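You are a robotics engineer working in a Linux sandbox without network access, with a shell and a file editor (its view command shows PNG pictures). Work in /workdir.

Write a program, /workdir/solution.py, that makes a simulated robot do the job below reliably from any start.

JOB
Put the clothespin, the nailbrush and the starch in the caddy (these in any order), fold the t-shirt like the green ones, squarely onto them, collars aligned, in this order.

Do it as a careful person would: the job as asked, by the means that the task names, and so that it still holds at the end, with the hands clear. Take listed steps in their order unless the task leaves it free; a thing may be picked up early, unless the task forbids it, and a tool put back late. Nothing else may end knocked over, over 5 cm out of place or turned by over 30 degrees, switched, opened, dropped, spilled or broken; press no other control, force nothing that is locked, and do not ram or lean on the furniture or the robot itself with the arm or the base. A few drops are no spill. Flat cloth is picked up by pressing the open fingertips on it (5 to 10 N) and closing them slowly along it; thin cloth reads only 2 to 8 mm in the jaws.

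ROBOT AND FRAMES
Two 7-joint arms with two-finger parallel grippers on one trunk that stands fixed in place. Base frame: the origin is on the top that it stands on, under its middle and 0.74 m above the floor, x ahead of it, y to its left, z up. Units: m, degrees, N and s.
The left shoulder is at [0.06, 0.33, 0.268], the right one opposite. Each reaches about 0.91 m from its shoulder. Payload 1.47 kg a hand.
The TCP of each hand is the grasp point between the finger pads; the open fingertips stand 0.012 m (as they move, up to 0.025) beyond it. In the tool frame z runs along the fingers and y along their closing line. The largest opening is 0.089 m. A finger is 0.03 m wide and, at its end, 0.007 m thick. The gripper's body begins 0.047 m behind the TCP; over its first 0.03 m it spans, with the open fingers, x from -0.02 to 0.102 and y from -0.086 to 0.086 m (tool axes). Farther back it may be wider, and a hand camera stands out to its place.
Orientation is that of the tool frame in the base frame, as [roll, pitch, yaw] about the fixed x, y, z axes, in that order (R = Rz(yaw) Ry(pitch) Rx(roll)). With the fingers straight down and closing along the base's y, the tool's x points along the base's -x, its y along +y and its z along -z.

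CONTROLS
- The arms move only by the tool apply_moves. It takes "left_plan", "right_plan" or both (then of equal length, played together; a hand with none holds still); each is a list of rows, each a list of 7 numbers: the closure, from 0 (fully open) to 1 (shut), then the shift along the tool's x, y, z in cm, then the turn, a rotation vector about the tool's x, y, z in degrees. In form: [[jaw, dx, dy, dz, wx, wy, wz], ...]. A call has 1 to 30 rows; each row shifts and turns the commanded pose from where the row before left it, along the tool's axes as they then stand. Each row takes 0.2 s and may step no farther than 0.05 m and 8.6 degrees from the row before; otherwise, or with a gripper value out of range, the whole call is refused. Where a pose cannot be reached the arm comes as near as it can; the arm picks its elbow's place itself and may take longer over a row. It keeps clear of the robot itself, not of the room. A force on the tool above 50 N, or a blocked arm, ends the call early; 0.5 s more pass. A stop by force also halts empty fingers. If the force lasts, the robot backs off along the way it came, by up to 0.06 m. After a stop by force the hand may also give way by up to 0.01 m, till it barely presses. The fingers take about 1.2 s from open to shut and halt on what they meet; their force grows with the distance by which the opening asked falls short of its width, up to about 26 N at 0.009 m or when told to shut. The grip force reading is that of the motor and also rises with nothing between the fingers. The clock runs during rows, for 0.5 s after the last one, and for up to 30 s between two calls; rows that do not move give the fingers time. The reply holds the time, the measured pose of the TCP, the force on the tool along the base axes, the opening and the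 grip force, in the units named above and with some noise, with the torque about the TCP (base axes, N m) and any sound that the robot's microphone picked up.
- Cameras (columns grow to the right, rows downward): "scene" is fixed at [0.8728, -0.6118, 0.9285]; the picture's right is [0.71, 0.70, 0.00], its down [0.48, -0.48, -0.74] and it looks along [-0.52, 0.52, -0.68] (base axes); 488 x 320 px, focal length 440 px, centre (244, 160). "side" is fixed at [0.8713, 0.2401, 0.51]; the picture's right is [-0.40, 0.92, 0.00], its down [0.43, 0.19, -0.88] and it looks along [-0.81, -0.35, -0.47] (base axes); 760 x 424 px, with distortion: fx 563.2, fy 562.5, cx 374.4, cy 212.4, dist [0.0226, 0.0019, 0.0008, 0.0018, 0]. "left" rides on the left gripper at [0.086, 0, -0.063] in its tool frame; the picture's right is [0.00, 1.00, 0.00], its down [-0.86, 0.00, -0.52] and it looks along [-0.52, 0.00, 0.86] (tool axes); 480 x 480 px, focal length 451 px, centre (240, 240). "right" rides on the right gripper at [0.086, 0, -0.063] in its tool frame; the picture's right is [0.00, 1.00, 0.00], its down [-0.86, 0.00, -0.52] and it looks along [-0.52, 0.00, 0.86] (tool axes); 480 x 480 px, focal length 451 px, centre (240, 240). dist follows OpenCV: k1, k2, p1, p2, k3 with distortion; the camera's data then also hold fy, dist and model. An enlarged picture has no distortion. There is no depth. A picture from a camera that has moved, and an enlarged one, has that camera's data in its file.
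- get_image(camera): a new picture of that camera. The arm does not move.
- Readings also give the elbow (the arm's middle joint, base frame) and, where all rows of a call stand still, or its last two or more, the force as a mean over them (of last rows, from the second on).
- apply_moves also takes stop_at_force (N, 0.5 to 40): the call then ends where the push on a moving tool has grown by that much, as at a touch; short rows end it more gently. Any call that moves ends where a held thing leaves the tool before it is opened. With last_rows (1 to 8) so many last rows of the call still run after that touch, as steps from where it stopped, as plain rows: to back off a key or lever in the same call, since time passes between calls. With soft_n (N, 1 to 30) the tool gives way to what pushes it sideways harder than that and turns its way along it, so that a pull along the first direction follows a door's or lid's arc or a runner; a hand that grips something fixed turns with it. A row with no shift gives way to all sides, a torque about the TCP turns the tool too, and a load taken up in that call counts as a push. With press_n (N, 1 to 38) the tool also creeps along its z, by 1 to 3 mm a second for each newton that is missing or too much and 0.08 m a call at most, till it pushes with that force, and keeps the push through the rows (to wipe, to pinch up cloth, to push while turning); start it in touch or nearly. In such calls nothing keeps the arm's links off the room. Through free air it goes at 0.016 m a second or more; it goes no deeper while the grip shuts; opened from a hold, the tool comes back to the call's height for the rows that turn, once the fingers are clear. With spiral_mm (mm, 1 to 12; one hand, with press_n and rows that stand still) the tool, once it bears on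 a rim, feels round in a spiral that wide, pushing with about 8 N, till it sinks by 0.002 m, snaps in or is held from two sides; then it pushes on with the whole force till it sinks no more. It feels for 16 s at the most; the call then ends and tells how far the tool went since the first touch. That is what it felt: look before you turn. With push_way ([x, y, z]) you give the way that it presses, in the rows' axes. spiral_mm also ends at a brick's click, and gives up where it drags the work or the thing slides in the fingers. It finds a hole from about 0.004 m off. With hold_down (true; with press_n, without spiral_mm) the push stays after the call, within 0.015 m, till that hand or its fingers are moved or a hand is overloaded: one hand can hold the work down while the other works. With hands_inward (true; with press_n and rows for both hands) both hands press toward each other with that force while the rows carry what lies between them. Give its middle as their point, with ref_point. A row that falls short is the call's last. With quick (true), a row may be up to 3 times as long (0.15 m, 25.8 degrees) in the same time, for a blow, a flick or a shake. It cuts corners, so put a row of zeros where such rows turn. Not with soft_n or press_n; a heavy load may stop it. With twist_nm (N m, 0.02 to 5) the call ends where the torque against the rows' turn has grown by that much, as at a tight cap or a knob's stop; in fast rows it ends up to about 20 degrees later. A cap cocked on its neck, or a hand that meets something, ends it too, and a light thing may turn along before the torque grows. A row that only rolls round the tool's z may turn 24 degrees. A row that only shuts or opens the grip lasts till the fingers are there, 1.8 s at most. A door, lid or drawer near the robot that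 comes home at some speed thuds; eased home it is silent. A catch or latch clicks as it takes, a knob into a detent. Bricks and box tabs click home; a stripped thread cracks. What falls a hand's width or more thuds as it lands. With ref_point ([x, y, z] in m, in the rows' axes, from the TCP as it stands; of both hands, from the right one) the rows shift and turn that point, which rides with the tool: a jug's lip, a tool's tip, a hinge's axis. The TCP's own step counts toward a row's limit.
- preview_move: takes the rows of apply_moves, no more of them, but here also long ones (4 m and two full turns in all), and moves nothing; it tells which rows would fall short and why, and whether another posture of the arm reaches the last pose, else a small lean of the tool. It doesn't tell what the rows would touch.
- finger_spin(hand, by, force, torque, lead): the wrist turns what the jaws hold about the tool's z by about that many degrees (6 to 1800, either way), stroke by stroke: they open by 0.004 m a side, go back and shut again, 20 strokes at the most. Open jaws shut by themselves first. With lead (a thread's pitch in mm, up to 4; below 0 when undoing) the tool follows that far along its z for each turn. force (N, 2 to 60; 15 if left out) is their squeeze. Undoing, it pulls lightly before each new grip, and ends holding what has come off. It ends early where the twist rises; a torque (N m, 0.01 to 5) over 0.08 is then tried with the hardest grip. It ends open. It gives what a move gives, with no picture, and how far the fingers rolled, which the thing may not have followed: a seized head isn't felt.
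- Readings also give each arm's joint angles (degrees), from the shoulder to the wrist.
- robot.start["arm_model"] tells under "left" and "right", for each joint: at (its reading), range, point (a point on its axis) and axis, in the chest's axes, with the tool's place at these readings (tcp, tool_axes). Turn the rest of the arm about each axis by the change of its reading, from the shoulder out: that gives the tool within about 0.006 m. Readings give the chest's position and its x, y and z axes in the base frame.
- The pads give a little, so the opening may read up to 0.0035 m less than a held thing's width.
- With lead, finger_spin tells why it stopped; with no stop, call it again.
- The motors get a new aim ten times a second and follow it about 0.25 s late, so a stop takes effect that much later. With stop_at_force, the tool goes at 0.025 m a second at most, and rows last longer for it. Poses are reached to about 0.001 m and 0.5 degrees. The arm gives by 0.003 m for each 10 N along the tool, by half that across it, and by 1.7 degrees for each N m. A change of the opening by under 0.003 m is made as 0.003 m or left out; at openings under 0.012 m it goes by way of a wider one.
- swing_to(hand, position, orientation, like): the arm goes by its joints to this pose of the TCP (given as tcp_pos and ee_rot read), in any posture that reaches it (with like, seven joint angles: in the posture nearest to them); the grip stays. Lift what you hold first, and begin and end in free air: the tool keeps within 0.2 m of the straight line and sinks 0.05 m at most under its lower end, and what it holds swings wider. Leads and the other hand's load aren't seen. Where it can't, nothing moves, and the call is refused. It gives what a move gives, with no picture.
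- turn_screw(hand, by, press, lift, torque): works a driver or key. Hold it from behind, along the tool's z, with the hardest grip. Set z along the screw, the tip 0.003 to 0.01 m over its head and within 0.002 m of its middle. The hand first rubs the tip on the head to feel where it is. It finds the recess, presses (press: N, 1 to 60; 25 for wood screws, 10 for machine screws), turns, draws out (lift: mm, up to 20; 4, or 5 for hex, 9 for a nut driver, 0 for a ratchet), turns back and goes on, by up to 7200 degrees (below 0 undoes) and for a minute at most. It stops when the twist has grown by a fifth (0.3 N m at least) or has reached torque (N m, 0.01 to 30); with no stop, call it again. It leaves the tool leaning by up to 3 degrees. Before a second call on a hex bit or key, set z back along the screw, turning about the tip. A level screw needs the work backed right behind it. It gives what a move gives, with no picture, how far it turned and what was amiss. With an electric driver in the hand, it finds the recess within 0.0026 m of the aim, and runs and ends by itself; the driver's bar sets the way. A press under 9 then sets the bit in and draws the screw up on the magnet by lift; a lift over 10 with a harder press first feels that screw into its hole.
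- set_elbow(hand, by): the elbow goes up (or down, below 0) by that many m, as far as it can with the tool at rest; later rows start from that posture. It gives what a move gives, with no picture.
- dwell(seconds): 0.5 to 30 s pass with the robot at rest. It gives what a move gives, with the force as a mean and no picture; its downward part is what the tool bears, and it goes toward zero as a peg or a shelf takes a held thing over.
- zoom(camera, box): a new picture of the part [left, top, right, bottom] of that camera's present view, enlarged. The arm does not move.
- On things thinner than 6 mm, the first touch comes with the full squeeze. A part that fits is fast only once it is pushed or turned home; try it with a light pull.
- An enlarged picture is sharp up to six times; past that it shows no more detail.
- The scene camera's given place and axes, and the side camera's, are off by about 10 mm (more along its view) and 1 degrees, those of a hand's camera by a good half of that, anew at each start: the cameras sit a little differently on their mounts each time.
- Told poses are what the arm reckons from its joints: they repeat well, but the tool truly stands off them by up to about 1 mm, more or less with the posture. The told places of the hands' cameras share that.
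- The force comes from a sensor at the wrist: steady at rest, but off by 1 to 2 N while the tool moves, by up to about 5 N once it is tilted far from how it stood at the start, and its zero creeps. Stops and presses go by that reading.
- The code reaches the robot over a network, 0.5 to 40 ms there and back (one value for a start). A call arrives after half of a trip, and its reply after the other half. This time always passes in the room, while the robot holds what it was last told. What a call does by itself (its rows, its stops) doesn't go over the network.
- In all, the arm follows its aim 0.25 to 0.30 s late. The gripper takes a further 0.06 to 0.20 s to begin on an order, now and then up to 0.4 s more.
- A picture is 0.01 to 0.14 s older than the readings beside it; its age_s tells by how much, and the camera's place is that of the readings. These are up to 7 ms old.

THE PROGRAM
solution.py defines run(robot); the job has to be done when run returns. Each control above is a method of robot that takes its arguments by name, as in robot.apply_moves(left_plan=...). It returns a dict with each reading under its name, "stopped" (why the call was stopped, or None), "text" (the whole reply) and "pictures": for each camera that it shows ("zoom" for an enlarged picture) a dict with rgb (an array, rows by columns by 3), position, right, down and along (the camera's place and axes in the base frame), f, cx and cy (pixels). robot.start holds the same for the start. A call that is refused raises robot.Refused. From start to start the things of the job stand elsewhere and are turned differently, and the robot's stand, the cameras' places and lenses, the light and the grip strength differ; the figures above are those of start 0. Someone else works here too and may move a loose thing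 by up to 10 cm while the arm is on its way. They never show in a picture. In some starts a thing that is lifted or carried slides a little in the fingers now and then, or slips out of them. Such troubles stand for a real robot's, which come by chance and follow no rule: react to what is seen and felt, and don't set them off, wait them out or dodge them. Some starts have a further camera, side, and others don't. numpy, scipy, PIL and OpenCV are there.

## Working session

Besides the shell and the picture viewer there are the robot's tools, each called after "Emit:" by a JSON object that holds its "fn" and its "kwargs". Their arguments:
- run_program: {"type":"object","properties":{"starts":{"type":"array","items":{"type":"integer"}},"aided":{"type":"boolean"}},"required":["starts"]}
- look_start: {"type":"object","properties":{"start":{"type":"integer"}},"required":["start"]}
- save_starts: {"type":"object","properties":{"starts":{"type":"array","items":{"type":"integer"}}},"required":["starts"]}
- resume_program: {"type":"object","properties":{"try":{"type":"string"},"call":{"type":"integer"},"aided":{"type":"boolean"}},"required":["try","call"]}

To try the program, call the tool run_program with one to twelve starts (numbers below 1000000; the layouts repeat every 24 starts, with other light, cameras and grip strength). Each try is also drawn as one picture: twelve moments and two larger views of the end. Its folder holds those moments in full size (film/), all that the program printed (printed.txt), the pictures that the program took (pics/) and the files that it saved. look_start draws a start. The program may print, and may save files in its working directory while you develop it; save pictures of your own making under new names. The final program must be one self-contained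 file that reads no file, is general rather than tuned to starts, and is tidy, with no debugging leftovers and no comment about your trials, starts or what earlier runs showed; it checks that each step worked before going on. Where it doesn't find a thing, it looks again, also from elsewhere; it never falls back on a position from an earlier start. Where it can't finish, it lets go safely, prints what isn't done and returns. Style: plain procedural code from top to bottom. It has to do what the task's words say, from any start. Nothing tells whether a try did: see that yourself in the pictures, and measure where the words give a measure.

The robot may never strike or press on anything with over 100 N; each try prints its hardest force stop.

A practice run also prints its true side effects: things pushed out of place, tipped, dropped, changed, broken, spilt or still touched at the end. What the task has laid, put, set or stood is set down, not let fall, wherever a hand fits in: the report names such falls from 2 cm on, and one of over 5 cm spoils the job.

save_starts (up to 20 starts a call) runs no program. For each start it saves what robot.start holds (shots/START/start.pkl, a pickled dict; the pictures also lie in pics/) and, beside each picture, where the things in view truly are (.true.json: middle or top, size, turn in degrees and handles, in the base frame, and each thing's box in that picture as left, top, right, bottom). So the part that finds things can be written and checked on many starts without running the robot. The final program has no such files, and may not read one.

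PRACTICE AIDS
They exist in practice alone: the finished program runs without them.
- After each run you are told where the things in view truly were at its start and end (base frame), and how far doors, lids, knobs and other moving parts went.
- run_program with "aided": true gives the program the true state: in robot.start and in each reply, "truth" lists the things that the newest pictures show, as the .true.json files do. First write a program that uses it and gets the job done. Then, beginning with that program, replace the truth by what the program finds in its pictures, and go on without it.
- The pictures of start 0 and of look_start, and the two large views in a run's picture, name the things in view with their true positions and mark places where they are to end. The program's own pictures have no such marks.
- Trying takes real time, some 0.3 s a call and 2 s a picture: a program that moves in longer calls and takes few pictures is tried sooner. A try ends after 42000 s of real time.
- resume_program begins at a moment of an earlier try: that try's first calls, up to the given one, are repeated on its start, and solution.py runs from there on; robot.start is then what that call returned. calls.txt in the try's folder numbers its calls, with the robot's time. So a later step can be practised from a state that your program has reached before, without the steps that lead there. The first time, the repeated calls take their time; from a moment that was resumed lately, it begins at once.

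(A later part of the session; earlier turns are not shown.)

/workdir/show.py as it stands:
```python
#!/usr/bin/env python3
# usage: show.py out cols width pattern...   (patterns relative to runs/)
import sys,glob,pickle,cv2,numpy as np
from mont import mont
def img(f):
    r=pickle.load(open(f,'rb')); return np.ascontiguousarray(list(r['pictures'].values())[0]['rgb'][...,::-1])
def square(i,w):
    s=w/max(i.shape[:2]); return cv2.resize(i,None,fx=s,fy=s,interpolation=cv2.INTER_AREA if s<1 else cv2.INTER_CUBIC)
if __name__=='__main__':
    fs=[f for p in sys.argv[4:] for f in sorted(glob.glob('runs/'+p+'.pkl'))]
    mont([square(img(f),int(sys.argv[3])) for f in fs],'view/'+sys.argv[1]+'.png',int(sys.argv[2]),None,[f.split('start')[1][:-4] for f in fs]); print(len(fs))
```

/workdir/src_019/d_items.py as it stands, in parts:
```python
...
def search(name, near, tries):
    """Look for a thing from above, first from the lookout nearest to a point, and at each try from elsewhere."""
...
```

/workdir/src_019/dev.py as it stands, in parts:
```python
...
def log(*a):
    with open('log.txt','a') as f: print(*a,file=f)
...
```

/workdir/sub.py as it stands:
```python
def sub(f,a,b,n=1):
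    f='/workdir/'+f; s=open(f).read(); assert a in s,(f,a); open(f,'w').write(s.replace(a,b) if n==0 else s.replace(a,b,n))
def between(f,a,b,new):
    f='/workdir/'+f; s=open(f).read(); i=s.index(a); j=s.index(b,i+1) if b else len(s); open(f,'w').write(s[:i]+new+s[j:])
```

View /workdir/view/a.png

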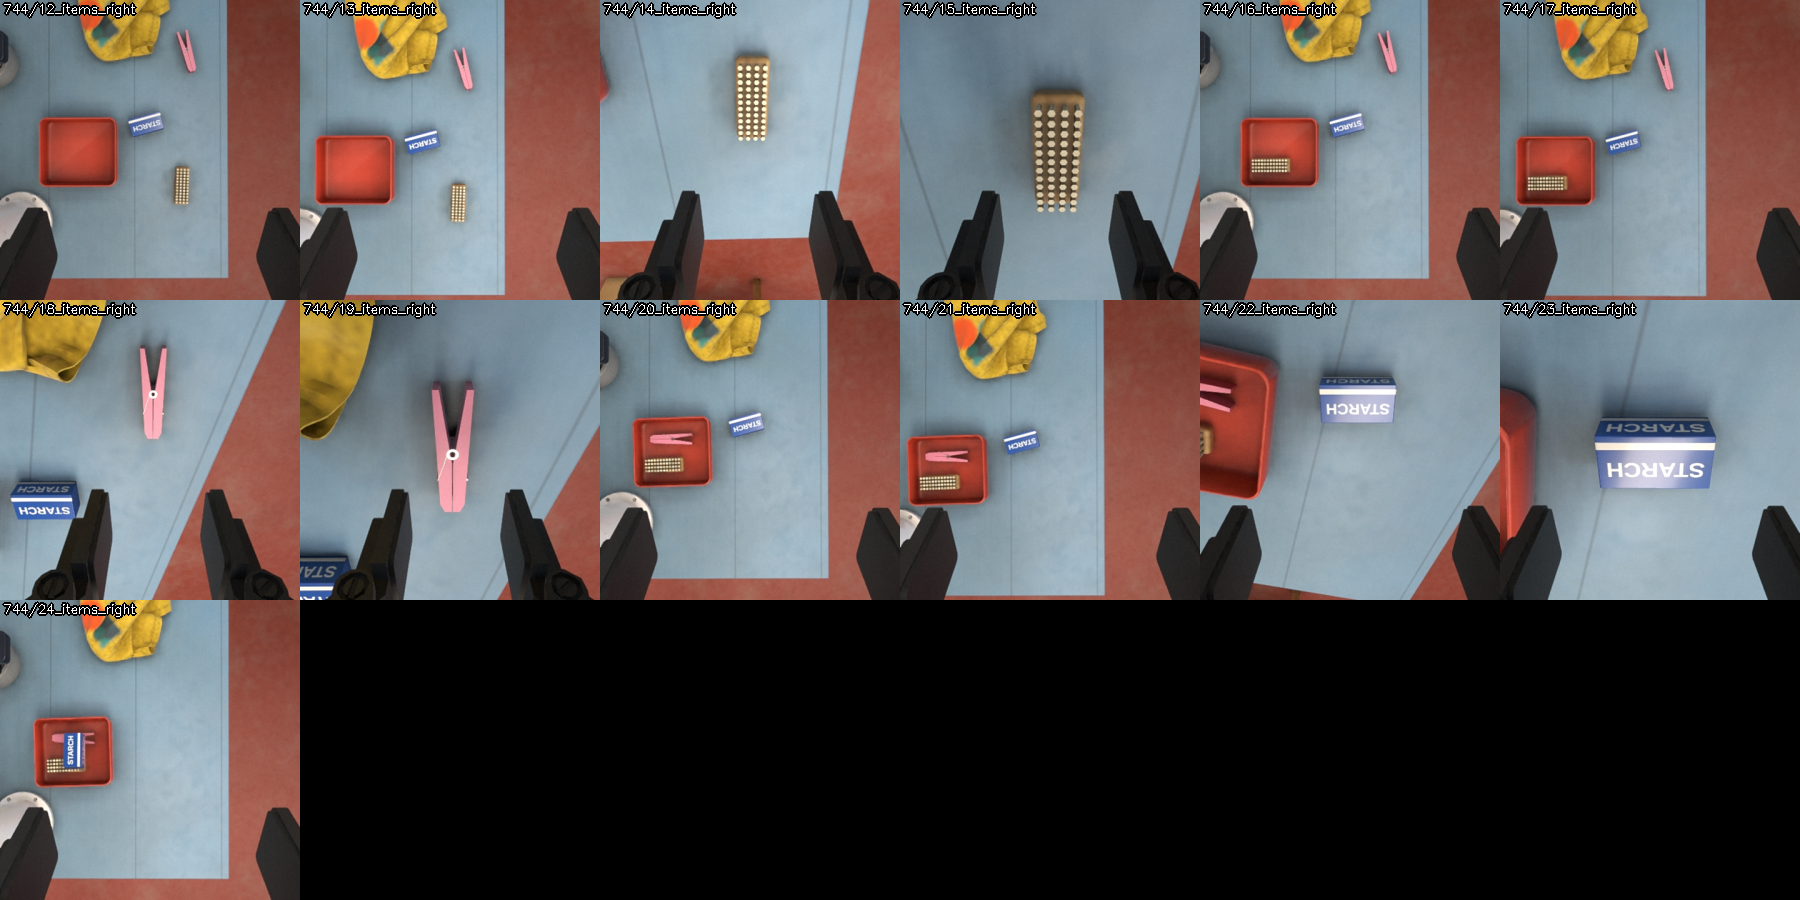

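```bash
cd /workdir; python3 - <<'E'
import re,glob
R=[]
for d in sorted(glob.glob('runs/01[34689]_*')):
    L=open(d+'/log.txt').read().split('\n'); out=[]
    it=[l for l in L if '[items]' in l]
    for a,b in zip(it,it[1:]):
        m=re.search(r' r \[(.*?), (.*?), (.*?)\] \[(.*?)\] F\[(.*?)\] o(\S+) g(\S+)',b); p=re.search(r' r \[(.*?), (.*?), (.*?)\] \[(.*?)\] F\[(.*?)\] o(\S+) g(\S+)',a)
        if m and p and float(m.group(7))>4 and float(p.group(7))>4 and float(p.group(3))-float(m.group(3))>0.01 and float(m.group(3))<0.05:
            out.append(m.group(3)+('s' if 'stopped' in b else '')+'/'+m.group(6)[3:5]); last=(m.group(1),m.group(2),m.group(4))
    n=int(d.split('start')[1]); R.append((n%24,d[5:8],n,last,' '.join(out)))
for r in sorted(R): print(*r)
E
```

```text
0 014 624 ('0.232', '-0.185', '181, -15, 0') 0.011s/29 0.016s/20 0.013s/65
0 016 696 ('0.231', '-0.185', '180, -15, 0') 0.011s/29 0.012s/20 0.009s/65
0 019 744 ('0.174', '-0.184', '181, -15, 0') 0.023s/3 0.019s/20 0.024s/65 0.023s/65 0.046s/65 0.021s/65 0.021s/65 0.031s/65
1 016 697 ('0.233', '-0.184', '180, -15, 0') 0.012s/3 0.012s/18 0.008s/65
1 019 769 ('0.232', '-0.185', '179, -15, 0') 0.014s/3 0.011s/18 0.009s/65
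2 018 722 ('0.28', '-0.135', '180, 0, 0') 0.008s/3 0.007/20 0.007s/65
3 014 603 ('0.232', '-0.486', '180, -15, 0') 0.011s/3 0.011/18 0.008s/65
3 016 699 ('0.233', '-0.484', '181, -15, 0') 0.011s/3 0.011s/18 0.008s/64
3 019 795 ('0.233', '-0.485', '180, -15, 0') 0.011s/3 0.011s/18 0.008s/65
4 013 28 ('0.28', '-0.135', '180, 0, 0') 0.007s/30 0.007/18 0.004s/65
4 018 724 ('0.282', '-0.135', '180, 0, 0') 0.007s/3 0.007/18 0.004s/65
5 014 581 ('0.281', '-0.136', '179, 0, 0') 0.008s/29 0.007s/18 0.004s/65
5 018 725 ('0.282', '-0.136', '180, 0, 0') 0.007s/3 0.007s/19 0.007s/65
5 019 749 ('0.279', '-0.136', '180, 0, 0') 0.028s/3 0.025s/3 0.023s/3 0.021s/3 0.019s/3 0.007/18 0.01s/65
6 018 726 ('0.281', '-0.134', '180, 0, 0') 0.007s/29 0.006s/20 0.004s/65
7 014 655 ('0.281', '-0.136', '179, 0, 0') 0.007s/3 0.007s/20 0.004s/65
7 019 775 ('0.28', '-0.136', '180, 0, 0') 0.008s/3 0.007/20 0.011s/65
8 013 56 ('0.282', '-0.135', '180, 0, 0') 0.007s/3 0.008s/18 0.005s/65
8 016 704 ('0.279', '-0.136', '180, 0, 0') 0.007/30 0.008s/19 0.004s/65
8 018 728 ('0.282', '-0.135', '181, 0, 0') 0.007s/29 0.007s/18 0.004s/65
9 014 609 ('0.281', '-0.334', '180, -15, 0') 0.011s/29 0.012s/18 0.008s/65
9 018 729 ('0.281', '-0.334', '180, -15, 0') 0.011s/29 0.011s/18 0.009s/65
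9 019 801 ('0.28', '-0.335', '180, -15, 0') 0.011s/3 0.01s/18 0.009s/65
10 013 82 ('0.283', '-0.134', '181, 0, 0') 0.007s/3 0.007s/18 0.005s/65
10 018 730 ('0.281', '-0.134', '180, 0, 0') 0.008s/30 0.007s/18 0.004s/65
11 013 107 ('0.326', '-0.186', '283, 0, 0') 0.007s/30 0.007s/18 0.005s/65
11 014 659 ('0.327', '-0.187', '283, 0, 0') 0.008s/3 0.007s/18 0.004s/65
11 016 707 ('0.328', '-0.188', '284, 0, 0') 0.007s/3 0.007/18 0.005s/65
11 019 755 ('0.325', '-0.187', '284, 0, 0') 0.007/3 0.007s/18 0.004s/65
12 014 636 ('0.281', '-0.235', '180, -15, 0') 0.011s/3 0.011s/20 0.007s/65
12 016 708 ('0.278', '-0.235', '180, -15, 0') 0.011s/3 0.02s/20 0.015s/65
12 019 780 ('0.28', '-0.236', '180, -15, 0') 0.011s/3 0.011s/20 0.008s/65
13 013 133 ('0.279', '-0.136', '180, 0, 0') 0.007/29 0.007s/20 0.01s/65
13 016 709 ('0.28', '-0.135', '180, 0, 0') 0.007s/3 0.007/20 0.005s/65
14 013 158 ('0.28', '-0.136', '180, 0, 0') 0.007s/3 0.007s/18 0.004s/64
14 014 638 ('0.28', '-0.136', '180, 0, 0') 0.008s/29 0.007/19 0.004s/65
14 019 806 ('0.281', '-0.135', '180, 0, 0') 0.007/29 0.008s/18 0.005s/65
15 016 711 ('0.381', '-0.096', '223, 0, 0') 0.008/30 0.008s/18 0.005s/65
16 014 592 ('0.232', '-0.185', '180, -15, 0') 0.011/24 0.011s/21 0.008s/65
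16 016 712 ('0.232', '-0.185', '180, -15, 0') 0.012s/3 0.011s/20 0.008s/65
16 019 760 ('0.232', '-0.184', '180, -15, 0') 0.014s/3 0.011s/20 0.01s/65
17 013 185 ('0.271', '-0.077', '299, 0, 0') 0.034/ 0.023s/ 0.008s/29 0.007s/20 0.004s/65
17 018 737 ('0.271', '-0.077', '299, 0, 0') 0.034/ 0.023s/ 0.007s/30 0.006s/20 0.005s/65
18 013 210 ('0.256', '-0.141', '288, 0, 0') 0.007s/3 0.007/20 0.006s/65
18 016 714 ('0.254', '-0.141', '288, 0, 0') 0.007s/3 0.007s/20 0.005s/65
19 013 235 ('0.363', '-0.11', '225, 0, 0') 0.007s/30 0.008s/18 0.005s/65
20 013 356 ('0.329', '-0.185', '180, 0, 0') 0.007s/3 0.007/20 0.004/65
20 014 668 ('0.33', '-0.184', '180, 0, 0') 0.008s/3 0.007s/20 0.009s/65
20 016 716 ('0.331', '-0.185', '180, 0, 0') 0.007/3 0.007/20 0.004s/65
20 018 740 ('0.33', '-0.185', '180, 0, 0') 0.01s/29 0.007/20 0.006s/65
20 019 788 ('0.33', '-0.185', '180, 0, 0') 0.008s/3 0.008s/20 0.004s/65
21 014 621 ('0.37', '-0.082', '258, 0, 0') 0.007s/3 0.007s/19 0.005s/65
21 018 741 ('0.369', '-0.083', '259, 0, 0') 0.007s/30 0.007s/19 0.004s/65
22 013 286 ('0.281', '-0.185', '180, -15, 0') 0.013s/29 0.011s/20 0.011s/65
22 018 742 ('0.28', '-0.185', '181, -15, 0') 0.012s/3 0.011s/20 0.009s/65
23 013 311 ('0.281', '-0.236', '181, -15, 0') 0.011s/29 0.011s/20 0.008s/65
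23 014 599 ('0.279', '-0.233', '181, -15, 0') 0.02s/3 0.011/20 0.014s/65
23 016 719 ('0.28', '-0.235', '180, -15, 0') 0.011s/3 0.011/20 0.007/65
23 018 743 ('0.279', '-0.234', '180, -15, 0') 0.011s/3 0.01/20 0.008s/65
23 019 815 ('0.28', '-0.235', '180, -15, 0') 0.01/3 0.011/20 0.009s/65
```

```bash
cd /workdir; python3 - <<'E'
import re,glob
for d in sorted(glob.glob('runs/019_*')):
    L=open(d+'/log.txt').read()
    print(d[5:])
    for part in L.split('ROUND ')[1:]:
        seq=[]
        for l in part.split('\n'):
            m=re.match(r'  \[([a-z]+?)(\d+)\]',l)
            if m and m.group(1)!='o' and (not seq or seq[-1].rstrip('!')!=m.group(1)+m.group(2)): seq.append(m.group(1)+m.group(2))
            if 'NOTDONE' in l and seq: seq[-1]=seq[-1].rstrip('!')+'!'
        if seq: print('    ',part.split()[0],' '.join(re.sub(r'\d','',s) for s in seq),'FLAT' if 'FLAT' in part else '')
E
```

```text
019_start744
     flip ends farright hem side farright leftfar hem side hem FLAT
019_start749
     flip ends hem side hem sleeves! ends hem FLAT
019_start755
     flip ends hem hem side farright leftfar hem side hem FLAT
019_start760
     flip ends hem side hem side hem FLAT
019_start769
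     fetch ends farright leftfar hem side farright! ends farright leftfar farright hem side farright leftfar hem FLAT
     flip side hem FLAT
019_start775
     fetch ends farright leftfar farright leftfar hem side hem FLAT
     flip side farright leftfar farright leftfar farright hem FLAT
019_start780
     fetch ends farright leftfar hem side farright leftfar hem FLAT
     flip side farright! ends farright hem FLAT
019_start788
     fetch ends! ends hem side farright leftfar hem FLAT
     flip side farright leftfar hem side hem FLAT
019_start795
     deep ends! ends! ends farright! ends hem sleeves hem side side! side! ends farright hem! hem FLAT
     flip side! FLAT
019_start801
     deep ends farright hem hem sleeves farright leftfar farright hem side farright leftfar hem FLAT
     flip side hem side hem FLAT
019_start806
     deep ends hem sleeves! ends hem FLAT
     flip side farright leftfar hem side hem! hem FLAT
019_start815
     deep ends farright hem FLAT
     flip side farright leftfar hem side hem FLAT
```

```bash
cd /workdir; ls runs/013_start235 | head -60; grep -v "^  swung\|\[items\]" runs/013_start235/log.txt | cut -c1-220 | head -40; ls shots | tr '\n' ' '; cat t19.py | head -30
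```

```text
01_survey_left.pkl
02_survey_right.pkl
03_survey_left.pkl
04_survey_right.pkl
05_survey_left.pkl
06_survey_right.pkl
07_survey_left.pkl
08_survey_right.pkl
09_survey_left.pkl
10_survey_right.pkl
11_survey_left.pkl
12_survey_left.pkl
13_survey_left.pkl
14_survey_left.pkl
15_items_right.pkl
16_items_right.pkl
17_items_right.pkl
18_items_right.pkl
19_items_right.pkl
20_items_right.pkl
21_items_right.pkl
22_items_right.pkl
23_items_right.pkl
24_items_right.pkl
25_items_right.pkl
26_items_right.pkl
27_items_right.pkl
28_room_right.pkl
29_o0_left.pkl
30_o1_left.pkl
31_ends1_left.pkl
32_o2_left.pkl
33_ends2_left.pkl
34_o3_left.pkl
35_o4_left.pkl
36_o5_left.pkl
37_ends5_left.pkl
38_o6_left.pkl
calls.txt
film
film.png
log.txt
pics
printed.txt
solution.py
9 {'limit': 4800, 'redo': False, 'hem': 0.086, 'inset': 0.013, 'jaws': 0.046, 'gather': 0.035}
  [survey] rows 7 t 2.5 real 0 l [0.381, 0.578, 0.461] [90, 0, -31] F[-0.3, 0.9, 0.8] o0.089 g0.1 e0.10 r [0.38, -0.178, 0.461] [270, 0, 31] F[0.2, 0.6, 0.1] o0.089 g0.1 e-0.00 
  [survey] rows 4 t 4.6 real 7 l [0.36, 0.178, 0.478] [90, 0, -31] F[-0.2, 0.8, 0.5] o0.089 g0.2 e-0.02 r [0.38, -0.479, 0.459] [270, 0, 31] F[0.2, 0.2, 0.1] o0.089 g0.0 e0.03 
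  [survey] rows 11 t 7.5 real 8 l [0.332, 0.046, 0.261] [90, 0, 0] F[-0.3, 0.1, 0.0] o0.089 g0.1 e0.02 r [0.381, -0.281, 0.258] [90, 0, -1] F[0.3, -0.2, -0.3] o0.089 g0.0 e-0.04 
  [survey] rows 5 t 9.3 real 6 l [0.41, 0.126, 0.26] [180, 0, 0] F[-0.1, -0.1, -0.1] o0.089 g0.1 e0.03 r [0.461, -0.2, 0.261] [180, 0, 0] F[-0.1, -0.3, 0.0] o0.089 g0.0 e0.06 
  [survey] rows 5 t 11.0 real 5 l [0.33, 0.206, 0.26] [270, 0, 0] F[-0.6, -0.7, -0.2] o0.089 g0.0 e-0.08 r [0.38, -0.119, 0.26] [270, 0, 0] F[0.2, 0.0, 0.1] o0.089 g0.1 e0.02 
mount {'left': [3.8, 5.0, 4.7, -0.2, -0.4, 0.2], 'right': [-0.5, -3.0, 7.5, 0.3, 0.0, 0.2]} 366
pile [-4.90000e-02  5.24000e-01  2.36563e+02] [-0.109  0.433] 0.002 {'name': 'folded green t-shirt', 'centre': [-0.111, 0.431, 0.01], 'size': [0.189, 0.229, 0.021], 'yaw': 144.0, 'tilt': 0, 'foot_top_z': [-0.002, 0.022]}
inside {'nailbrush': 0.0, 'clothespin': 0.0, 'starch': 0.0}
pick nailbrush [ 0.4834 -0.0535] 167.4 {'name': 'nailbrush', 'centre': [0.485, -0.053, 0.012], 'size': [0.078, 0.03, 0.024], 'yaw': 167.0, 'tilt': 0, 'foot_top_z': [0.0, 0.024]}
inside {'nailbrush': 0.89, 'clothespin': 0.0, 'starch': 0.0}
pick clothespin [0.4262 0.0792] -18.3 {'name': 'clothespin', 'centre': [0.428, 0.079, 0.008], 'size': [0.085, 0.022, 0.016], 'yaw': 162.0, 'tilt': 0, 'foot_top_z': [0.0, 0.016]}
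inside {'nailbrush': 0.91, 'clothespin': 0.7, 'starch': 0.0}
pick starch [ 0.5563 -0.1378] 135.5 {'name': 'starch', 'centre': [0.559, -0.137, 0.013], 'size': [0.066, 0.036, 0.026], 'yaw': 135.0, 'tilt': 0, 'foot_top_z': [0.0, 0.026]}
inside {'nailbrush': 0.9, 'clothespin': 0.72, 'starch': 0.97}
failed [] []
room [ 0.094 -0.05  -0.904] [-0.075 -0.264]
  [room] rows 1 t 96.8 real 11 r [0.378, -0.188, 0.133] [225, 0, 0] F[0.2, -0.2, -0.1] o0.0294 g0.1 e0.03 
  [room] rows 2 t 97.9 real 3 r [0.377, -0.189, 0.053] [224, 0, 0] F[0.3, -0.4, -0.1] o0.0294 g0.1 e0.08 
  [room] rows 1 t 99.3 real 3 r [0.376, -0.188, 0.033] [225, 0, 0] F[0.2, -0.3, -0.3] o0.0294 g0.1 e0.09 
  [room] rows 1 t 100.6 real 4 r [0.378, -0.189, 0.034] [225, 0, 0] F[0.4, -0.3, -0.1] o0.0029 g25.4 e0.09 
  [room] rows 19 t 105.0 real 26 r [0.302, -0.452, 0.034] [225, 0, 0] F[0.1, 0.2, -0.1] o0.0029 g25.5 e-0.00 
  [room] rows 4 t 106.8 real 6 r [0.301, -0.452, 0.133] [225, 0, 0] F[0.5, -0.2, -0.1] o0.024 g0.1 e-0.09 
  [room] rows 1 t 110.2 real 11 r [0.33, -0.434, 0.46] [270, 0, 31] F[0.2, 0.1, 0.2] o0.089 g0.0 e0.01 
inside {'nailbrush': 0.95, 'clothespin': 0.69, 'starch': 1.0}
slid [ 0.256 -0.405] [ 0.255 -0.404] {'name': 'caddy', 'centre': [0.332, -0.141, 0.021], 'size': [0.135, 0.15, 0.042], 'yaw': 135.0, 'tilt': 0, 'foot_top_z': [0.0, 0.042]}
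truth ([[0.119, 0.112, 0.001], [0.118, 0.138, 0.001], [0.053, 0.166, 0.001], [0.176, 0.161, 0.007]], [0.045, 0.104, 0.01], 0.24, 0.068)
flat [ 3.0000e-02  1.2800e-01 -5.7305e+01] work [ 0.094 -0.05  -0.904] gap 0.0374 body 0.17 collar 0.0 shoulders 0.0 None
  [ends0] rows 1 t 124.0 real 45 r [-0.0, 0.124, 0.12] [121, 0, 0] F[0.4, -0.2, -0.2] o0.0346 g0.1 e0.05 
  [ends0] rows 3 t 125.6 real 31 r [0.0, 0.125, 0.011] [121, 0, 0] F[-0.6, -0.8, 2.6] o0.0339 g0.1 e0.06 
  [ends0] rows 3 t 128.2 real 184 r [0.001, 0.126, 0.006] [121, 0, 0] F[-0.1, -1.2, 5.0] o0.0019 g28.4 e0.06 
  [ends0] rows 11 t 131.1 real 111 r [0.357, 0.077, 0.537] [269, 11, 14] F[0.1, -0.5, -0.5] o0.0019 g28.6 e0.10 
  [ends0] rows 13 t 135.0 real 111 l [0.368, 0.18, 0.331] [99, 0, -21] F[-0.4, 0.3, 0.0] o0.089 g0.1 e-0.05 r [0.349, -0.12, 0.296] [269, -5, 8] F[0.2, -0.3, -0.2] o0.0019 g28.0 e0.05 stopped in row 12 (right hand): the 
NOTDONE a move ended early (stopped in row 12 (right hand): the arm was blocked; the commanded pose is now the measured one)
  [ends0] rows 2 t 136.8 real 42 l [0.368, 0.181, 0.39] [99, 0, -21] F[-0.3, 0.2, -0.1] o0.089 g0.1 e-0.04 
  [ends0] rows 5 t 140.5 real 114 r [0.395, -0.015, 0.45] [269, -5, 8] F[0.5, -0.5, -0.2] o0.0019 g27.6 e0.11 
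  [ends0] rows 10 t 143.1 real 136 r [0.293, -0.153, 0.059] [269, -5, 8] F[0.3, -0.3, 0.1] o0.0019 g28.0 e0.06 
  [ends0] rows 4 t 145.9 real 129 r [0.305, -0.149, 0.116] [269, -5, 8] F[0.4, -0.7, 0.3] o0.0259 g0.0 e0.04 stopped in row 4 (right hand): the arm was blocked (upper arm on something outside); the commanded pose is now 
  [o1] rows 1 t 146.9 real 13 r [0.305, -0.148, 0.135] [269, -4, 8] F[0.5, -0.4, 0.4] o0.0259 g0.0 e0.03 stopped in row 1 (right hand): the arm was blocked (upper arm on something outside); the commanded pose is now the 
  [o1] rows 1 t 150.3 real 10 r [0.4, -0.45, 0.219] [240, 0, 0] F[0.1, -0.5, 0.1] o0.089 g0.1 e-0.01 
0 1 10 11 12 13 14 15 16 17 18 19 2 3 4 5 6 7 8 9 from off import *
import time
ns=prog('a_head.py','b_move.py','c_see.py','e_shapes.py','g_pile.py'); globals().update(ns)
fs=sorted(glob.glob('runs/013_start235/*_survey_*.pkl')); V=[viewof(ns,f) for f in fs]
state['table']=table_outline(V[:4]); print(state['table'].round(2))
p=find_thing(V[-1],'pile',.035); state['pile']=dict(p,frame=folded_frame(p['outline'])); print(state['pile']['frame'],p['middle'])
t=time.time()
try: k,poses,sh=next_push(np.array([0.385,0.3]),180,robot_footprints(),0,[]); print(k,sh)
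except NotDone as e: print(e)
print(time.time()-t)
```

Emit:
{"fn": "look_start", "kwargs": {"start": 19}}

```text
time_s: 0.0
left_tcp_pos: [0.3637, 0.1452, 0.3548]
left_ee_rot: [180.0, 0.0, -180.0]
left_ft_force: [0.0, 0.0, 0.0]
left_wrist_torque: [0.0, 0.0, 0.0]
left_opening: 0.0889
left_gripper_force: 0.0
left_joint angles: [61.6, -26.2, -23.2, 118.9, -10.0, 85.5, -138.5]
left_elbow: [0.037, 0.415, 0.5519]
right_tcp_pos: [0.4116, -0.2116, 0.2691]
right_ee_rot: [-180.0, 0.0, 180.0]
right_ft_force: [0.0, 0.0, 0.0]
right_wrist_torque: [0.0, 0.0, 0.0]
right_opening: 0.0889
right_gripper_force: 0.0
right_joint angles: [61.0, -26.1, -36.0, 130.1, -15.7, 72.2, -147.2]
right_elbow: [0.0429, -0.4241, 0.5502]
chest position: [-0.0001, -0.0001, 0.2681]
chest axes: [[1.0, 0.0, 0.0], [0.0, 1.0, 0.0], [0.0, 0.0, 1.0]]
pictures: runs/020_start19/pics/000_scene.png, runs/020_start19/pics/000_right.png, runs/020_start19/pics/000_left.png, runs/020_start19/pics/000_side.png
```

View /workdir/runs/020_start19/pics/000_scene.png

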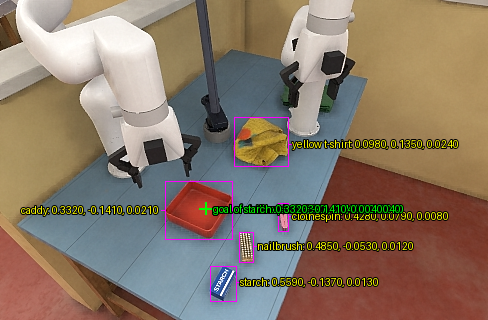

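View /workdir/runs/020_start19/pics/000_side.png

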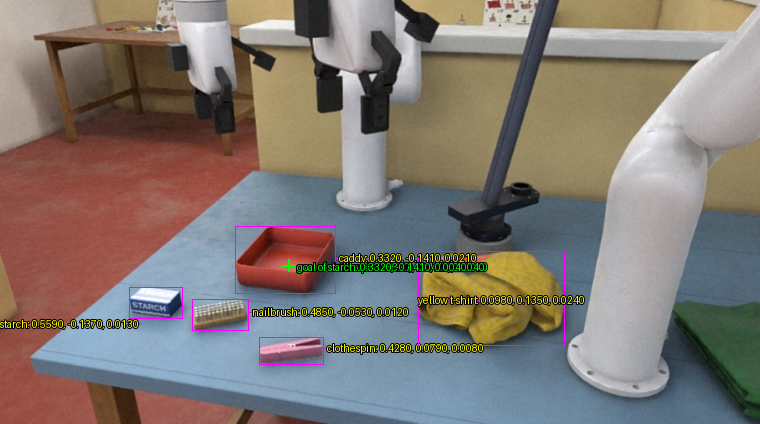

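```bash
cd /workdir; python3 t19.py; cat e19.py | head -20; ./show.py a 5 360 '013_start235/0[1-4]_*' '013_start235/1[1-5]_*' '013_start235/29_*'
```

```text
[[ 0.2  -0.63]
 [ 0.68 -0.16]
 [ 0.69 -0.07]
 [ 0.08  0.56]
 [ 0.04  0.26]
 [ 0.04 -0.15]
 [ 0.08 -0.51]]
[-4.93183705e-02  5.23718825e-01  2.36563107e+02] [-0.10937935  0.43275906]
there is no way to push the pile
0.03235197067260742
from sub import *
between('src/c_see.py','def find_thing(','def shirt_mask','''def find_thing(view, name, slack=0.02, near=None):
    """Middle and long axis of the patch that has this thing's colour and size, or None."""
    length, width, height = SIZE[name]
    z = height if name in ("caddy", "pile") else height / 2
    things = []
    bridges = {"clothespin": [0.004], "nailbrush": [0.016, 0.006]}.get(name, [0.016])
    masks = [mask for colour, mask in view["masks"].items() if colour.startswith(name)]
    for outline in (found for mask in masks for gap in bridges for found in outlines(view, mask, z, gap, on_table=0.3)):
        axis = tightest_axis(outline)
        if name == "clothespin":
            hull = cv2.convexHull(np.float32(outline * 1000))
            m = cv2.moments(hull)
            axis = direction(np.degrees(np.arctan2(2 * m["mu11"], m["mu20"] - m["mu02"])) / 2)
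        middle, a, b = box_along(outline, axis)
        misfit = max(abs(a - length), abs(b - width))
        if misfit < slack and area_of(outline) > 0.4 * length * width and distance(middle, MAST) > 0.1:
            strayed = 0 if near is None else max(0, distance(middle, near) - 0.03)
            things.append(dict(middle=middle, axis=axis, outline=outline, misfit=misfit + strayed))
    return min(things, key=lambda thing: thing["misfit"], default=None)
10
```

View /workdir/view/a.png

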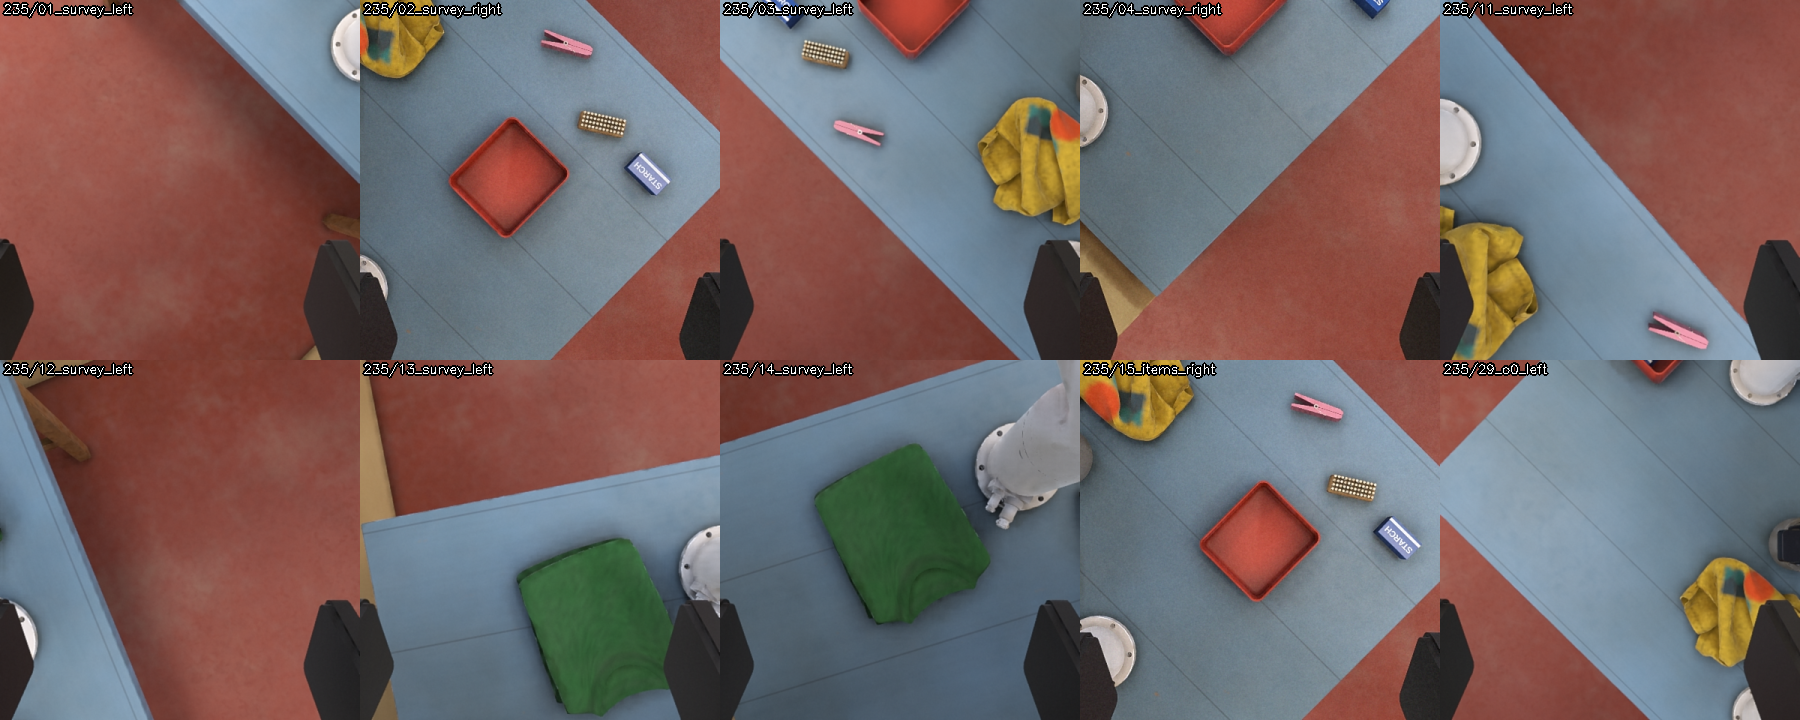

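```bash
cd /workdir; python3 - <<'E'
import re,glob,numpy as np
R=[]
for d in sorted(glob.glob('runs/01[689]_*')):
    L=open(d+'/log.txt').read().split('\n')
    for i,l in enumerate(L):
        if l.startswith('tail'):
            tip=np.array(re.match(r'tail \[(.*?)\]',l).group(1).split(),float)
            m=re.search(r' r \[(.*?), (.*?), (.*?)\]',L[i-1]); low=np.array(m.groups()[:2],float)
            T=[re.findall(r'F\[(.*?), (.*?), (.*?)\]',x) for x in L[i:i+12] if ' l [' in x and ' r [' in x]
            t=[round((float(f[1][1])-float(f[0][1]))/2,1) for f in T[:3]]
            R.append((round(np.linalg.norm(tip-low),3),(tip-low).round(3).tolist(),d[5:],t))
for r in sorted(R): print(*r)
E
```

```text
0.075 [0.068, 0.032] 019_start795 [-0.3]
0.081 [0.034, 0.074] 019_start788 [7.2, 18.7, -0.2]
0.118 [0.026, 0.115] 019_start795 [1.1, -0.5]
0.125 [-0.002, 0.125] 019_start815 [6.8, 15.2, 2.8]
0.132 [0.062, 0.117] 016_start712 [4.7, 0.1]
0.142 [0.037, 0.137] 019_start806 [0.8, 1.4, 4.7]
0.149 [0.044, 0.142] 016_start719 [1.8, 5.8, 0.0]
0.15 [0.077, 0.129] 016_start712 [0.2, 0.4, 1.2]
0.154 [0.032, 0.151] 019_start801 [0.2, 1.9, 0.0]
0.16 [0.075, 0.141] 018_start726 [0.0, 0.2, 0.9]
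0.162 [0.095, 0.131] 018_start740 [0.2, 0.7, 1.2]
0.164 [0.085, 0.14] 019_start749 [0.1, 0.5, 0.8]
0.17 [0.036, 0.166] 016_start704 [0.2, 0.4, 0.9]
0.17 [0.076, 0.152] 018_start724 [0.1, -0.1, 0.6]
0.174 [0.042, 0.169] 018_start729 [0.1, 0.3, 0.4]
0.178 [0.068, 0.164] 018_start730 [0.2, 0.4, 0.6]
0.179 [0.085, 0.158] 018_start722 [-0.2, 0.2, 0.7]
0.179 [0.087, 0.156] 016_start707 [0.2, 0.4, 0.9]
0.182 [0.088, 0.159] 016_start714 [0.3, 0.5, 0.9]
0.185 [0.087, 0.163] 018_start737 [0.1, 0.5, 0.4]
0.188 [-0.024, 0.186] 016_start697 [0.3, 1.9, -0.2]
0.188 [0.031, 0.185] 019_start775 [0.0, 0.3, 0.8]
0.191 [-0.018, 0.19] 019_start744 [0.5, 1.7, 0.1]
0.194 [0.092, 0.171] 018_start742 [0.2, 0.3, 0.6]
0.202 [0.075, 0.188] 016_start708 [0.8, 0.5, 0.8]
0.202 [0.1, 0.176] 016_start696 [0.3, 0.2, 0.2]
0.203 [0.058, 0.195] 018_start741 [-0.1, 0.2, 0.1]
0.204 [0.055, 0.196] 019_start755 [0.0, -0.1, 0.7]
0.206 [-0.014, 0.206] 016_start709 [-0.2, 0.6, 1.9]
0.208 [0.052, 0.201] 016_start699 [0.2, 0.3, 0.3]
0.209 [0.045, 0.204] 019_start780 [-0.3, -0.2, 0.1]
0.211 [0.075, 0.197] 016_start711 [0.2, 0.3, 0.6]
0.212 [0.031, 0.21] 019_start806 [0.2, 0.6, 0.2]
0.212 [0.097, 0.189] 016_start716 [0.5, 0.4, 0.8]
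0.218 [0.073, 0.205] 018_start728 [0.1, 0.3, 0.5]
0.219 [0.07, 0.208] 018_start725 [0.2, 0.4, 0.6]
0.22 [0.07, 0.209] 019_start795 [-0.8, 0.6, -0.2]
0.222 [0.067, 0.212] 018_start743 [0.3, 0.4, 0.6]
0.223 [0.022, 0.222] 018_start729 [0.4, 0.6, 1.2]
0.23 [0.071, 0.219] 019_start760 [-0.1, 0.1, -0.0]
0.231 [0.036, 0.228] 018_start729 [0.3, 0.3, 0.7]
0.236 [-0.091, 0.218] 019_start795 [0.0, -0.0, -0.2]
0.247 [0.024, 0.246] 018_start740 [0.2, 0.2, 0.5]
0.253 [0.063, 0.245] 019_start788 [-0.2, 0.1, 0.3]
0.26 [-0.062, 0.253] 019_start769 [-0.1, -0.4, 0.1]
0.265 [0.091, 0.249] 019_start749 [0.0, 0.6, 0.4]
0.268 [-0.045, 0.264] 019_start795 [-0.4, -0.3, -0.3]
0.276 [0.096, 0.259] 018_start729 [0.2]
0.288 [0.034, 0.286] 018_start740 [0.2, 0.3, 0.4]
0.296 [0.031, 0.294] 018_start729 [0.2, 0.3, 0.4]
0.3 [0.075, 0.29] 019_start780 [0.0, 0.1, -0.2]
0.304 [0.015, 0.304] 016_start719 [0.4, 0.3, 0.1]
0.308 [0.105, 0.29] 018_start740 [0.1, 0.2, 0.4]
0.309 [-0.049, 0.305] 016_start719 [0.2, 0.1, 0.3]
0.318 [-0.067, 0.311] 019_start769 [-0.1, 0.0, -0.3]
```

```bash
cd /workdir; cat m19.py; cat m13.py; cat mock1.py | head -70
```

```text
import sys; sys.path.insert(0,'/workdir')
import off,re,glob
from mock1 import *
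def swing(s,hand,position,orientation,like):
    s.r[hand+'_joint angles']=like; s.r[hand+'_tcp_pos']=position; s.r[hand+'_ee_rot']=orientation
    if abs(like[6])>170: s.warn('swingJ7',hand,(round(like[6]),np.round(position,2)))
    return s.apply_moves(**{hand+'_plan':[[1-s.m.state['opening'][hand]/0.089,0,0,0,0,0,0]]})
Robot.swing_to=swing
ns=off.prog('a_head.py','b_move.py','c_see.py','e_shapes.py')
m,r=load(0); r.m=m
far=dict(middle=np.array([1.,1]),axis=np.array([1.,0]))
def case(name,work,fn):
    m.state.update(robot=r,readings=r.r,opening={h:.089 for h in m.HANDS},work=work,caddy=far,pile=far,tag='p'); m.park('right'); m.travel('left',m.eye_pose('left',m.placed(work,(0.225,0.035)),.66,work[2]+90)); m.state['tag']=name
    try: fn()
    except m.NotDone as e: print(name,'NOTDONE',e)
for f,hs in [('018_start729/28_o1',0),('018_start729/32_o4',0),('013_start356/29_o2',0),('014_start609/55_o6',0),('018_start740/30_o1',0),('014_start655/30_o1',0),('018_start729/39_o9',1),('018_start740/40_o8',1),('016_start704/29_o2',1),('013_start286/29_o2',1)]:
    d='/workdir/runs/'+f.split('/')[0]; work=np.array(re.search(r'room \[(.*?)\]',open(d+'/log.txt').read()).group(1).split()[:3],float)
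    for g in sorted(glob.glob(d+'/0[1-4]_*left.pkl')): off.viewof(ns,g)
    o=ns['shirt_outline'](off.viewof(ns,'/workdir/runs/'+f+'_left.pkl'))
    for h in (['far and right','left and far'],['sleeves','side'])[hs]: case(f[9:]+' '+h,work,lambda:m.lay_by_corners(o,m.CORNERS[h]))
for work in ([.096,-.024,0],[.13,0,5],[.1,.02,-5]):
  work=np.array(work)
  for s in (1,-1):
    for sk in (-.08,0,.08):
      P=m.placed(work,[(0.03,.14*s),(0.34,.14*s+sk),(0.34,-.15*s),(0.03,-.15*s)]); hem=(P[0],P[1])[::-s]
      case(f'hem {work} {s} {sk}',work,lambda:m.lay_by_hem(m.evenly(P,.002),hem))
import sys; sys.path.insert(0,'/workdir')
from mock1 import *
PL=pickle.load(open('/workdir/places.pkl','rb'))
def hook(s):
    m=s.m; tag=m.state['tag']; W=m.state.get('work')
    def put(P,z=0.005): s.scene['yellow']=(np.array(P),z)
    s.T=[dict(name='yellow t-shirt',centre=[0,0,0],own_corners=[],neck=[0,0,0],lies_open=0,top_z=0)]
    if tag in('room','back') and 'work' in m.state and s.__dict__.get('slid')!=tag:
        s.slid=tag; s.scene['caddy']=(s.scene['caddy'][0]+s.shift*(1 if tag=='room' else -1),.042)
        for k in('starch','nailbrush','clothespin'): s.scene.pop(k,None)
    if tag=='ends0': put(m.placed(W,[(0.2,-0.1),(0.29,-0.1),(0.3,0.0),(0.26,0.07),(0.22,0.02)]))
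    if tag=='o1': put(m.placed(W,[(0.03,-0.14),(0.03,0.14),(0.2,0.17),(0.335,0.155),(0.325,-0.155),(0.2,-0.17)]))
    if tag in('o2',): put(m.placed(W+[0.005,0,2],m.FLAT))
    tp=lambda P,lo:np.c_[P[:,0],np.clip(P[:,1],-lo*np.interp(P[:,0],[0,.24],[.066,.089]),np.interp(P[:,0],[0,.24],[.066,.089]))]; F=m.evenly(m.FLAT,.004)
    if tag=='side1': put(m.placed(W+[0.005,0,2],tp(F,9)))
    if tag=='side2': put(m.placed(W+[0.005,0,2],tp(F,1)))
    if tag=='cross': put(m.placed(W+[0.005,0,2],np.clip(m.FLAT,(0.205,-.092),(1,.092))))
    if tag=='undo':
        s.u=s.__dict__.get('u',0)+1
        if s.u>1: put(m.placed(W,[(0.2,-0.1),(0.29,-0.1),(0.3,0.0),(0.26,0.07),(0.18,0.06)]))
    if tag in('lay','home','back'): put(s.scene['pile'][0],0.05); s.scene['sun']=(s.scene['pile'][0].mean(0)+.028*np.array([m.direction(a) for a in range(0,360,20)]),.07)
Robot.set_elbow=lambda s,hand,by:dict(s.r,pictures={})
def swing(s,hand,position,orientation,like):
    s.r[hand+'_joint angles']=like; s.r[hand+'_tcp_pos']=position; s.r[hand+'_ee_rot']=orientation
    if abs(like[6])>170: s.warn('swingJ7',hand,(round(like[6]),np.round(position,2)))
    return s.apply_moves(**{hand+'_plan':[[1-s.m.state['opening'][hand]/0.089,0,0,0,0,0,0]]})
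Robot.swing_to=swing
for k in map(int,sys.argv[1:]):
    m,r=load(k); r.n=k; r.hook=hook; m.calibrate=lambda v:0; P=PL[k%24]; m.MOCK=1
    m.table_outline=lambda v:np.array(P['table'],float); r.edge=P['table'][:,0].max()
    r.scene['pile']=(m.placed(P['pf'],m.FOLDED),.036)
    m.find_hem=lambda v,o:None if m.state['tag']=='o0' else tuple(m.placed(m.state['work'],[(0.325,-0.155),(0.335,0.155)]))
    m.fill_caddy=lambda:None; m.shows_print=lambda v:m.state['tag'] in('lay','back')
    pr=m.plan_room
    def room():
        f,r.shift=pr(); return f,r.shift
    m.plan_room=room
    bp=m.next_push
    def push(*a):
        kd,p,sh=bp(*a); r.scene['pile']=(r.scene['pile'][0]+sh,.036); return kd,p,sh
    m.next_push=push
    print(k,flush=True); m.run(r); sys.stdout.flush(); os.system("grep -A12 Traceback log.txt | grep -v '^  \\[\\|swung' | tail -8; grep -E 'NOTDONE|^room|^fault|^corner' log.txt | cut -c1-60 | tr '\n' '|'; echo")
# kinematic mock with a drawn scene and a capsule model
import pickle,sys,os,numpy as np,cv2,importlib.util,traceback
from scipy.spatial.transform import Rotation as Rot
SH={'left':np.array([0.06,0.33,0.268]),'right':np.array([0.06,-0.33,0.268])}
def caps(h,p,R):
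    z=R.apply([0,0,1]); fl=p-0.247*z; f=fl-SH[h]; u=f-(f@z)*z; w=fl-0.076*u/np.linalg.norm(u); d=w-SH[h]; D=np.linalg.norm(d)
    e=np.arcsin(d[2]/D)+np.arccos(np.clip((D*D-0.0346)/(0.595*D),-1,1)); r=d[:2]/np.linalg.norm(d[:2]); el=SH[h]+0.298*np.r_[r*np.cos(e),np.sin(e)]
    cam=p+R.apply([0.08,0,-0.075]); y=R.apply([0,0.03,0])
    return D,el,[('base',SH[h]*[1,1,0],SH[h],0.06),('upper',SH[h],el,0.055),('fore',el,w,0.047),('wrist',w,fl,0.047),('hand',fl-0.03*z,p-0.15*z,0.045),('grip',p-0.08*z+y,p-0.08*z-y,0.035),('cam',cam,cam-0.02*z,0.025),('finger',p-0.04*z,p+0.015*z,0.015)]
def seg(a,b,c,d):
    t=np.linspace(0,1,12)[:,None]; return np.linalg.norm((a+(b-a)*t)[:,None]-(c+(d-c)*t)[None],axis=2).min()
def gap(A,B):
    return min((seg(a[1],a[2],b[1],b[2])-a[3]-b[3],a[0],b[0]) for a in A for b in B)
MASTC=[('mast',np.array([-0.03,0,0]),np.array([-0.03,0,0.09]),0.065),('pole',np.array([-0.04,0,0.09]),np.array([-0.06,0,0.8]),0.02)]
COL=dict(yellow=(205,170,45),pile=(55,125,65),caddy=(190,60,45),starch=(55,85,170),nailbrush=(170,130,85),clothespin=(225,135,160),sun=(240,90,45))
def rectp(c,yaw,a,b):
    u=np.array([np.cos(np.radians(yaw)),np.sin(np.radians(yaw))]); v=np.array([-u[1],u[0]])
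    return np.array([c[:2]+i*a/2*u+j*b/2*v for i,j in((1,1),(1,-1),(-1,-1),(-1,1))])
class Robot:
    class Refused(Exception): pass
    def __init__(s,n):
        s.start=pickle.load(open(f'/workdir/shots/{n%24 if n%24<20 else 0}/start.pkl','rb')); s.L=pickle.load(open('/workdir/layouts.pkl','rb'))[n%24]
        s.r={k:v for k,v in s.start.items() if k not in('pictures','arm_model')}; s.t=0; s.T=[]; s.note=''; s.hook=lambda r:None
        g=lambda k,d:s.L.get(k,d); c=g('caddy',dict(centre=[.285,-.185],yaw=90)); p=g('folded green t-shirt',dict(centre=[.39,.6],yaw=75))
        s.scene={'caddy':(rectp(np.array(c['centre']),c['yaw'],.135,.15),.042),'pile':(rectp(np.array(p['centre']),p['yaw'],.189,.225),.036)}
        for k in('starch','nailbrush','clothespin'): t=s.L[k]; s.scene[k]=(rectp(np.array(t['centre']),t['yaw'],*t['size'][:2]),t['size'][2]/2)
        s.scene['yellow']=(np.array(s.L['yellow t-shirt']['centre'][:2])+np.array([[.05,-.105],[.09,0],[.06,.08],[-.02,.1],[-.09,.08],[-.04,-.07]]),.01)
        s.edge=0.5; s.warned=set()
    def warn(s,*a):
        k=(s.m.state.get('tag'),)+a[:-1]
        if k not in s.warned: s.warned.add(k); print('  WARN',*k,a[-1])
    def apply_moves(s,**kw):
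        hs=[h for h in SH if h+'_plan' in kw]; n=len(kw[hs[0]+'_plan']); assert 1<=n<=30 and all(len(kw[h+'_plan'])==n for h in hs); f=3 if kw.get('quick') else 1
        P={h:(np.array(s.r[h+'_tcp_pos']),Rot.from_euler('xyz',s.r[h+'_ee_rot'],degrees=True)) for h in SH}; worst=(1,)
        for i in range(n):
            for h in hs:
                r=kw[h+'_plan'][i]; p,R=P[h]; q=s.r[h+'_joint angles']=list(s.r[h+'_joint angles'])
                assert 0<=r[0]<=1 and np.linalg.norm(r[1:4])<=5*f and np.linalg.norm(r[4:])<=8.6*f,r
                def azyaw(p,R):
                    z=R.apply([0,0,1]); l=Rot.align_vectors([z],[[0,0,-1]])[0]; x=(l.inv()*R).apply([-1,0,0]); w=p-0.247*z*0
                    return np.degrees(np.arctan2(x[1],x[0])-np.arctan2(w[1]-SH[h][1],w[0]-0.06))
                a=azyaw(p,R); p=p+R.apply(r[1:4])/100; R=R*Rot.from_rotvec(r[4:],degrees=True); P[h]=p,R
                q[6]+=((azyaw(p,R)-a+180)%360-180)*(1 if h=='left' else -1)
                if abs(q[6])>168: s.warn('J7',h,(round(q[6]),p.round(2)))
                s.r[h+'_opening']=max(0.089*(1-r[0]),0.02 if s.m.state.get('tag')=='items' else 0.004)
            C={h:caps(h,*P[h]) for h in SH}
            for h in hs:
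                if C[h][0]>0.632 or C[h][0]<0.115: s.warn('D',h,(round(C[h][0],3),P[h][0].round(2)))
                if C[h][1][0]<(-0.15 if h=='left' else -0.135): s.warn('elbow',h,(C[h][1].round(2),P[h][0].round(2)))
                g=min(gap(C[h][2][3:],MASTC),gap(C[h][2][4:],C[h][2][:1]))
                if g[0]<0.015: s.warn('near',h,g[1],g[2],(round(g[0],3),P[h][0].round(2)))
            worst=min(worst,gap(C['left'][2],C['right'][2])+(P['left'][0].round(2).tolist(),P['right'][0].round(2).tolist()))
        if worst[0]<0.03: s.warn('arms',worst[1],worst[2],(round(worst[0],3),worst[3:]))
        for h in hs: s.r[h+'_tcp_pos']=P[h][0].tolist(); s.r[h+'_ee_rot']=P[h][1].as_euler('xyz',degrees=True).tolist()
        d=P['left'][0]-P['right'][0]; F=max(0,np.linalg.norm(d)-0.34)*60*d/np.linalg.norm(d); s.r['left_ft_force']=(-F).round(1).tolist(); s.r['right_ft_force']=F.round(1).tolist()
        s.t+=0.5+0.2*n; s.r['time_s']=round(s.t,1); s.r['stopped']=None; s.r['text']=''
        return dict(s.r,pictures={})
    def get_image(s,camera):
        s.hook(s); h=camera; R=Rot.from_euler('xyz',s.r[h+'_ee_rot'],degrees=True); c=s.r[h+'_tcp_pos']+R.apply([0.086,0,-0.063]); k=np.radians(31)
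        A=R.apply([[0,1,0],[-np.cos(k),0,-np.sin(k)],[-np.sin(k),0,np.cos(k)]]); im=np.zeros((480,480,3),'u1'); im[:]=(160,85,75)
        v,u=np.mgrid[:480,:480]; d=np.dstack([(u-239.5)/451,(v-239.5)/451,0*u+1])@A; xy=c[:2]+d[...,:2]*c[2]/np.maximum(-d[...,2:],1e-3)
        im[(xy[...,0]<s.edge)&(xy[...,0]>s.edge-.7)&(xy[...,1]>-.6)&(xy[...,1]<.8)]=(122,144,160)
        for k,(poly,z) in s.scene.items():
            d=(np.c_[poly,np.full(len(poly),z)]-c)@A.T
            if d[:,2].min()>0.01: cv2.fillPoly(im,[np.int32((d[:,:2]/d[:,2:]*451+239.5)*16)],COL[k.rstrip('0123456789')],cv2.LINE_AA,4)
        return dict(pictures={h:dict(rgb=im,position=c,right=A[0],down=A[1],along=A[2],f=451.,cx=240.,cy=240.)},truth=s.T)
    def zoom(s,camera,box): return dict(pictures={},truth=s.T)
    def preview_move(s,**kw): return dict(text='fine')
    def dwell(s,seconds): s.t+=seconds; return dict(s.r,pictures={},truth=s.T)
def load(k,path='/workdir/solution.py'):
```

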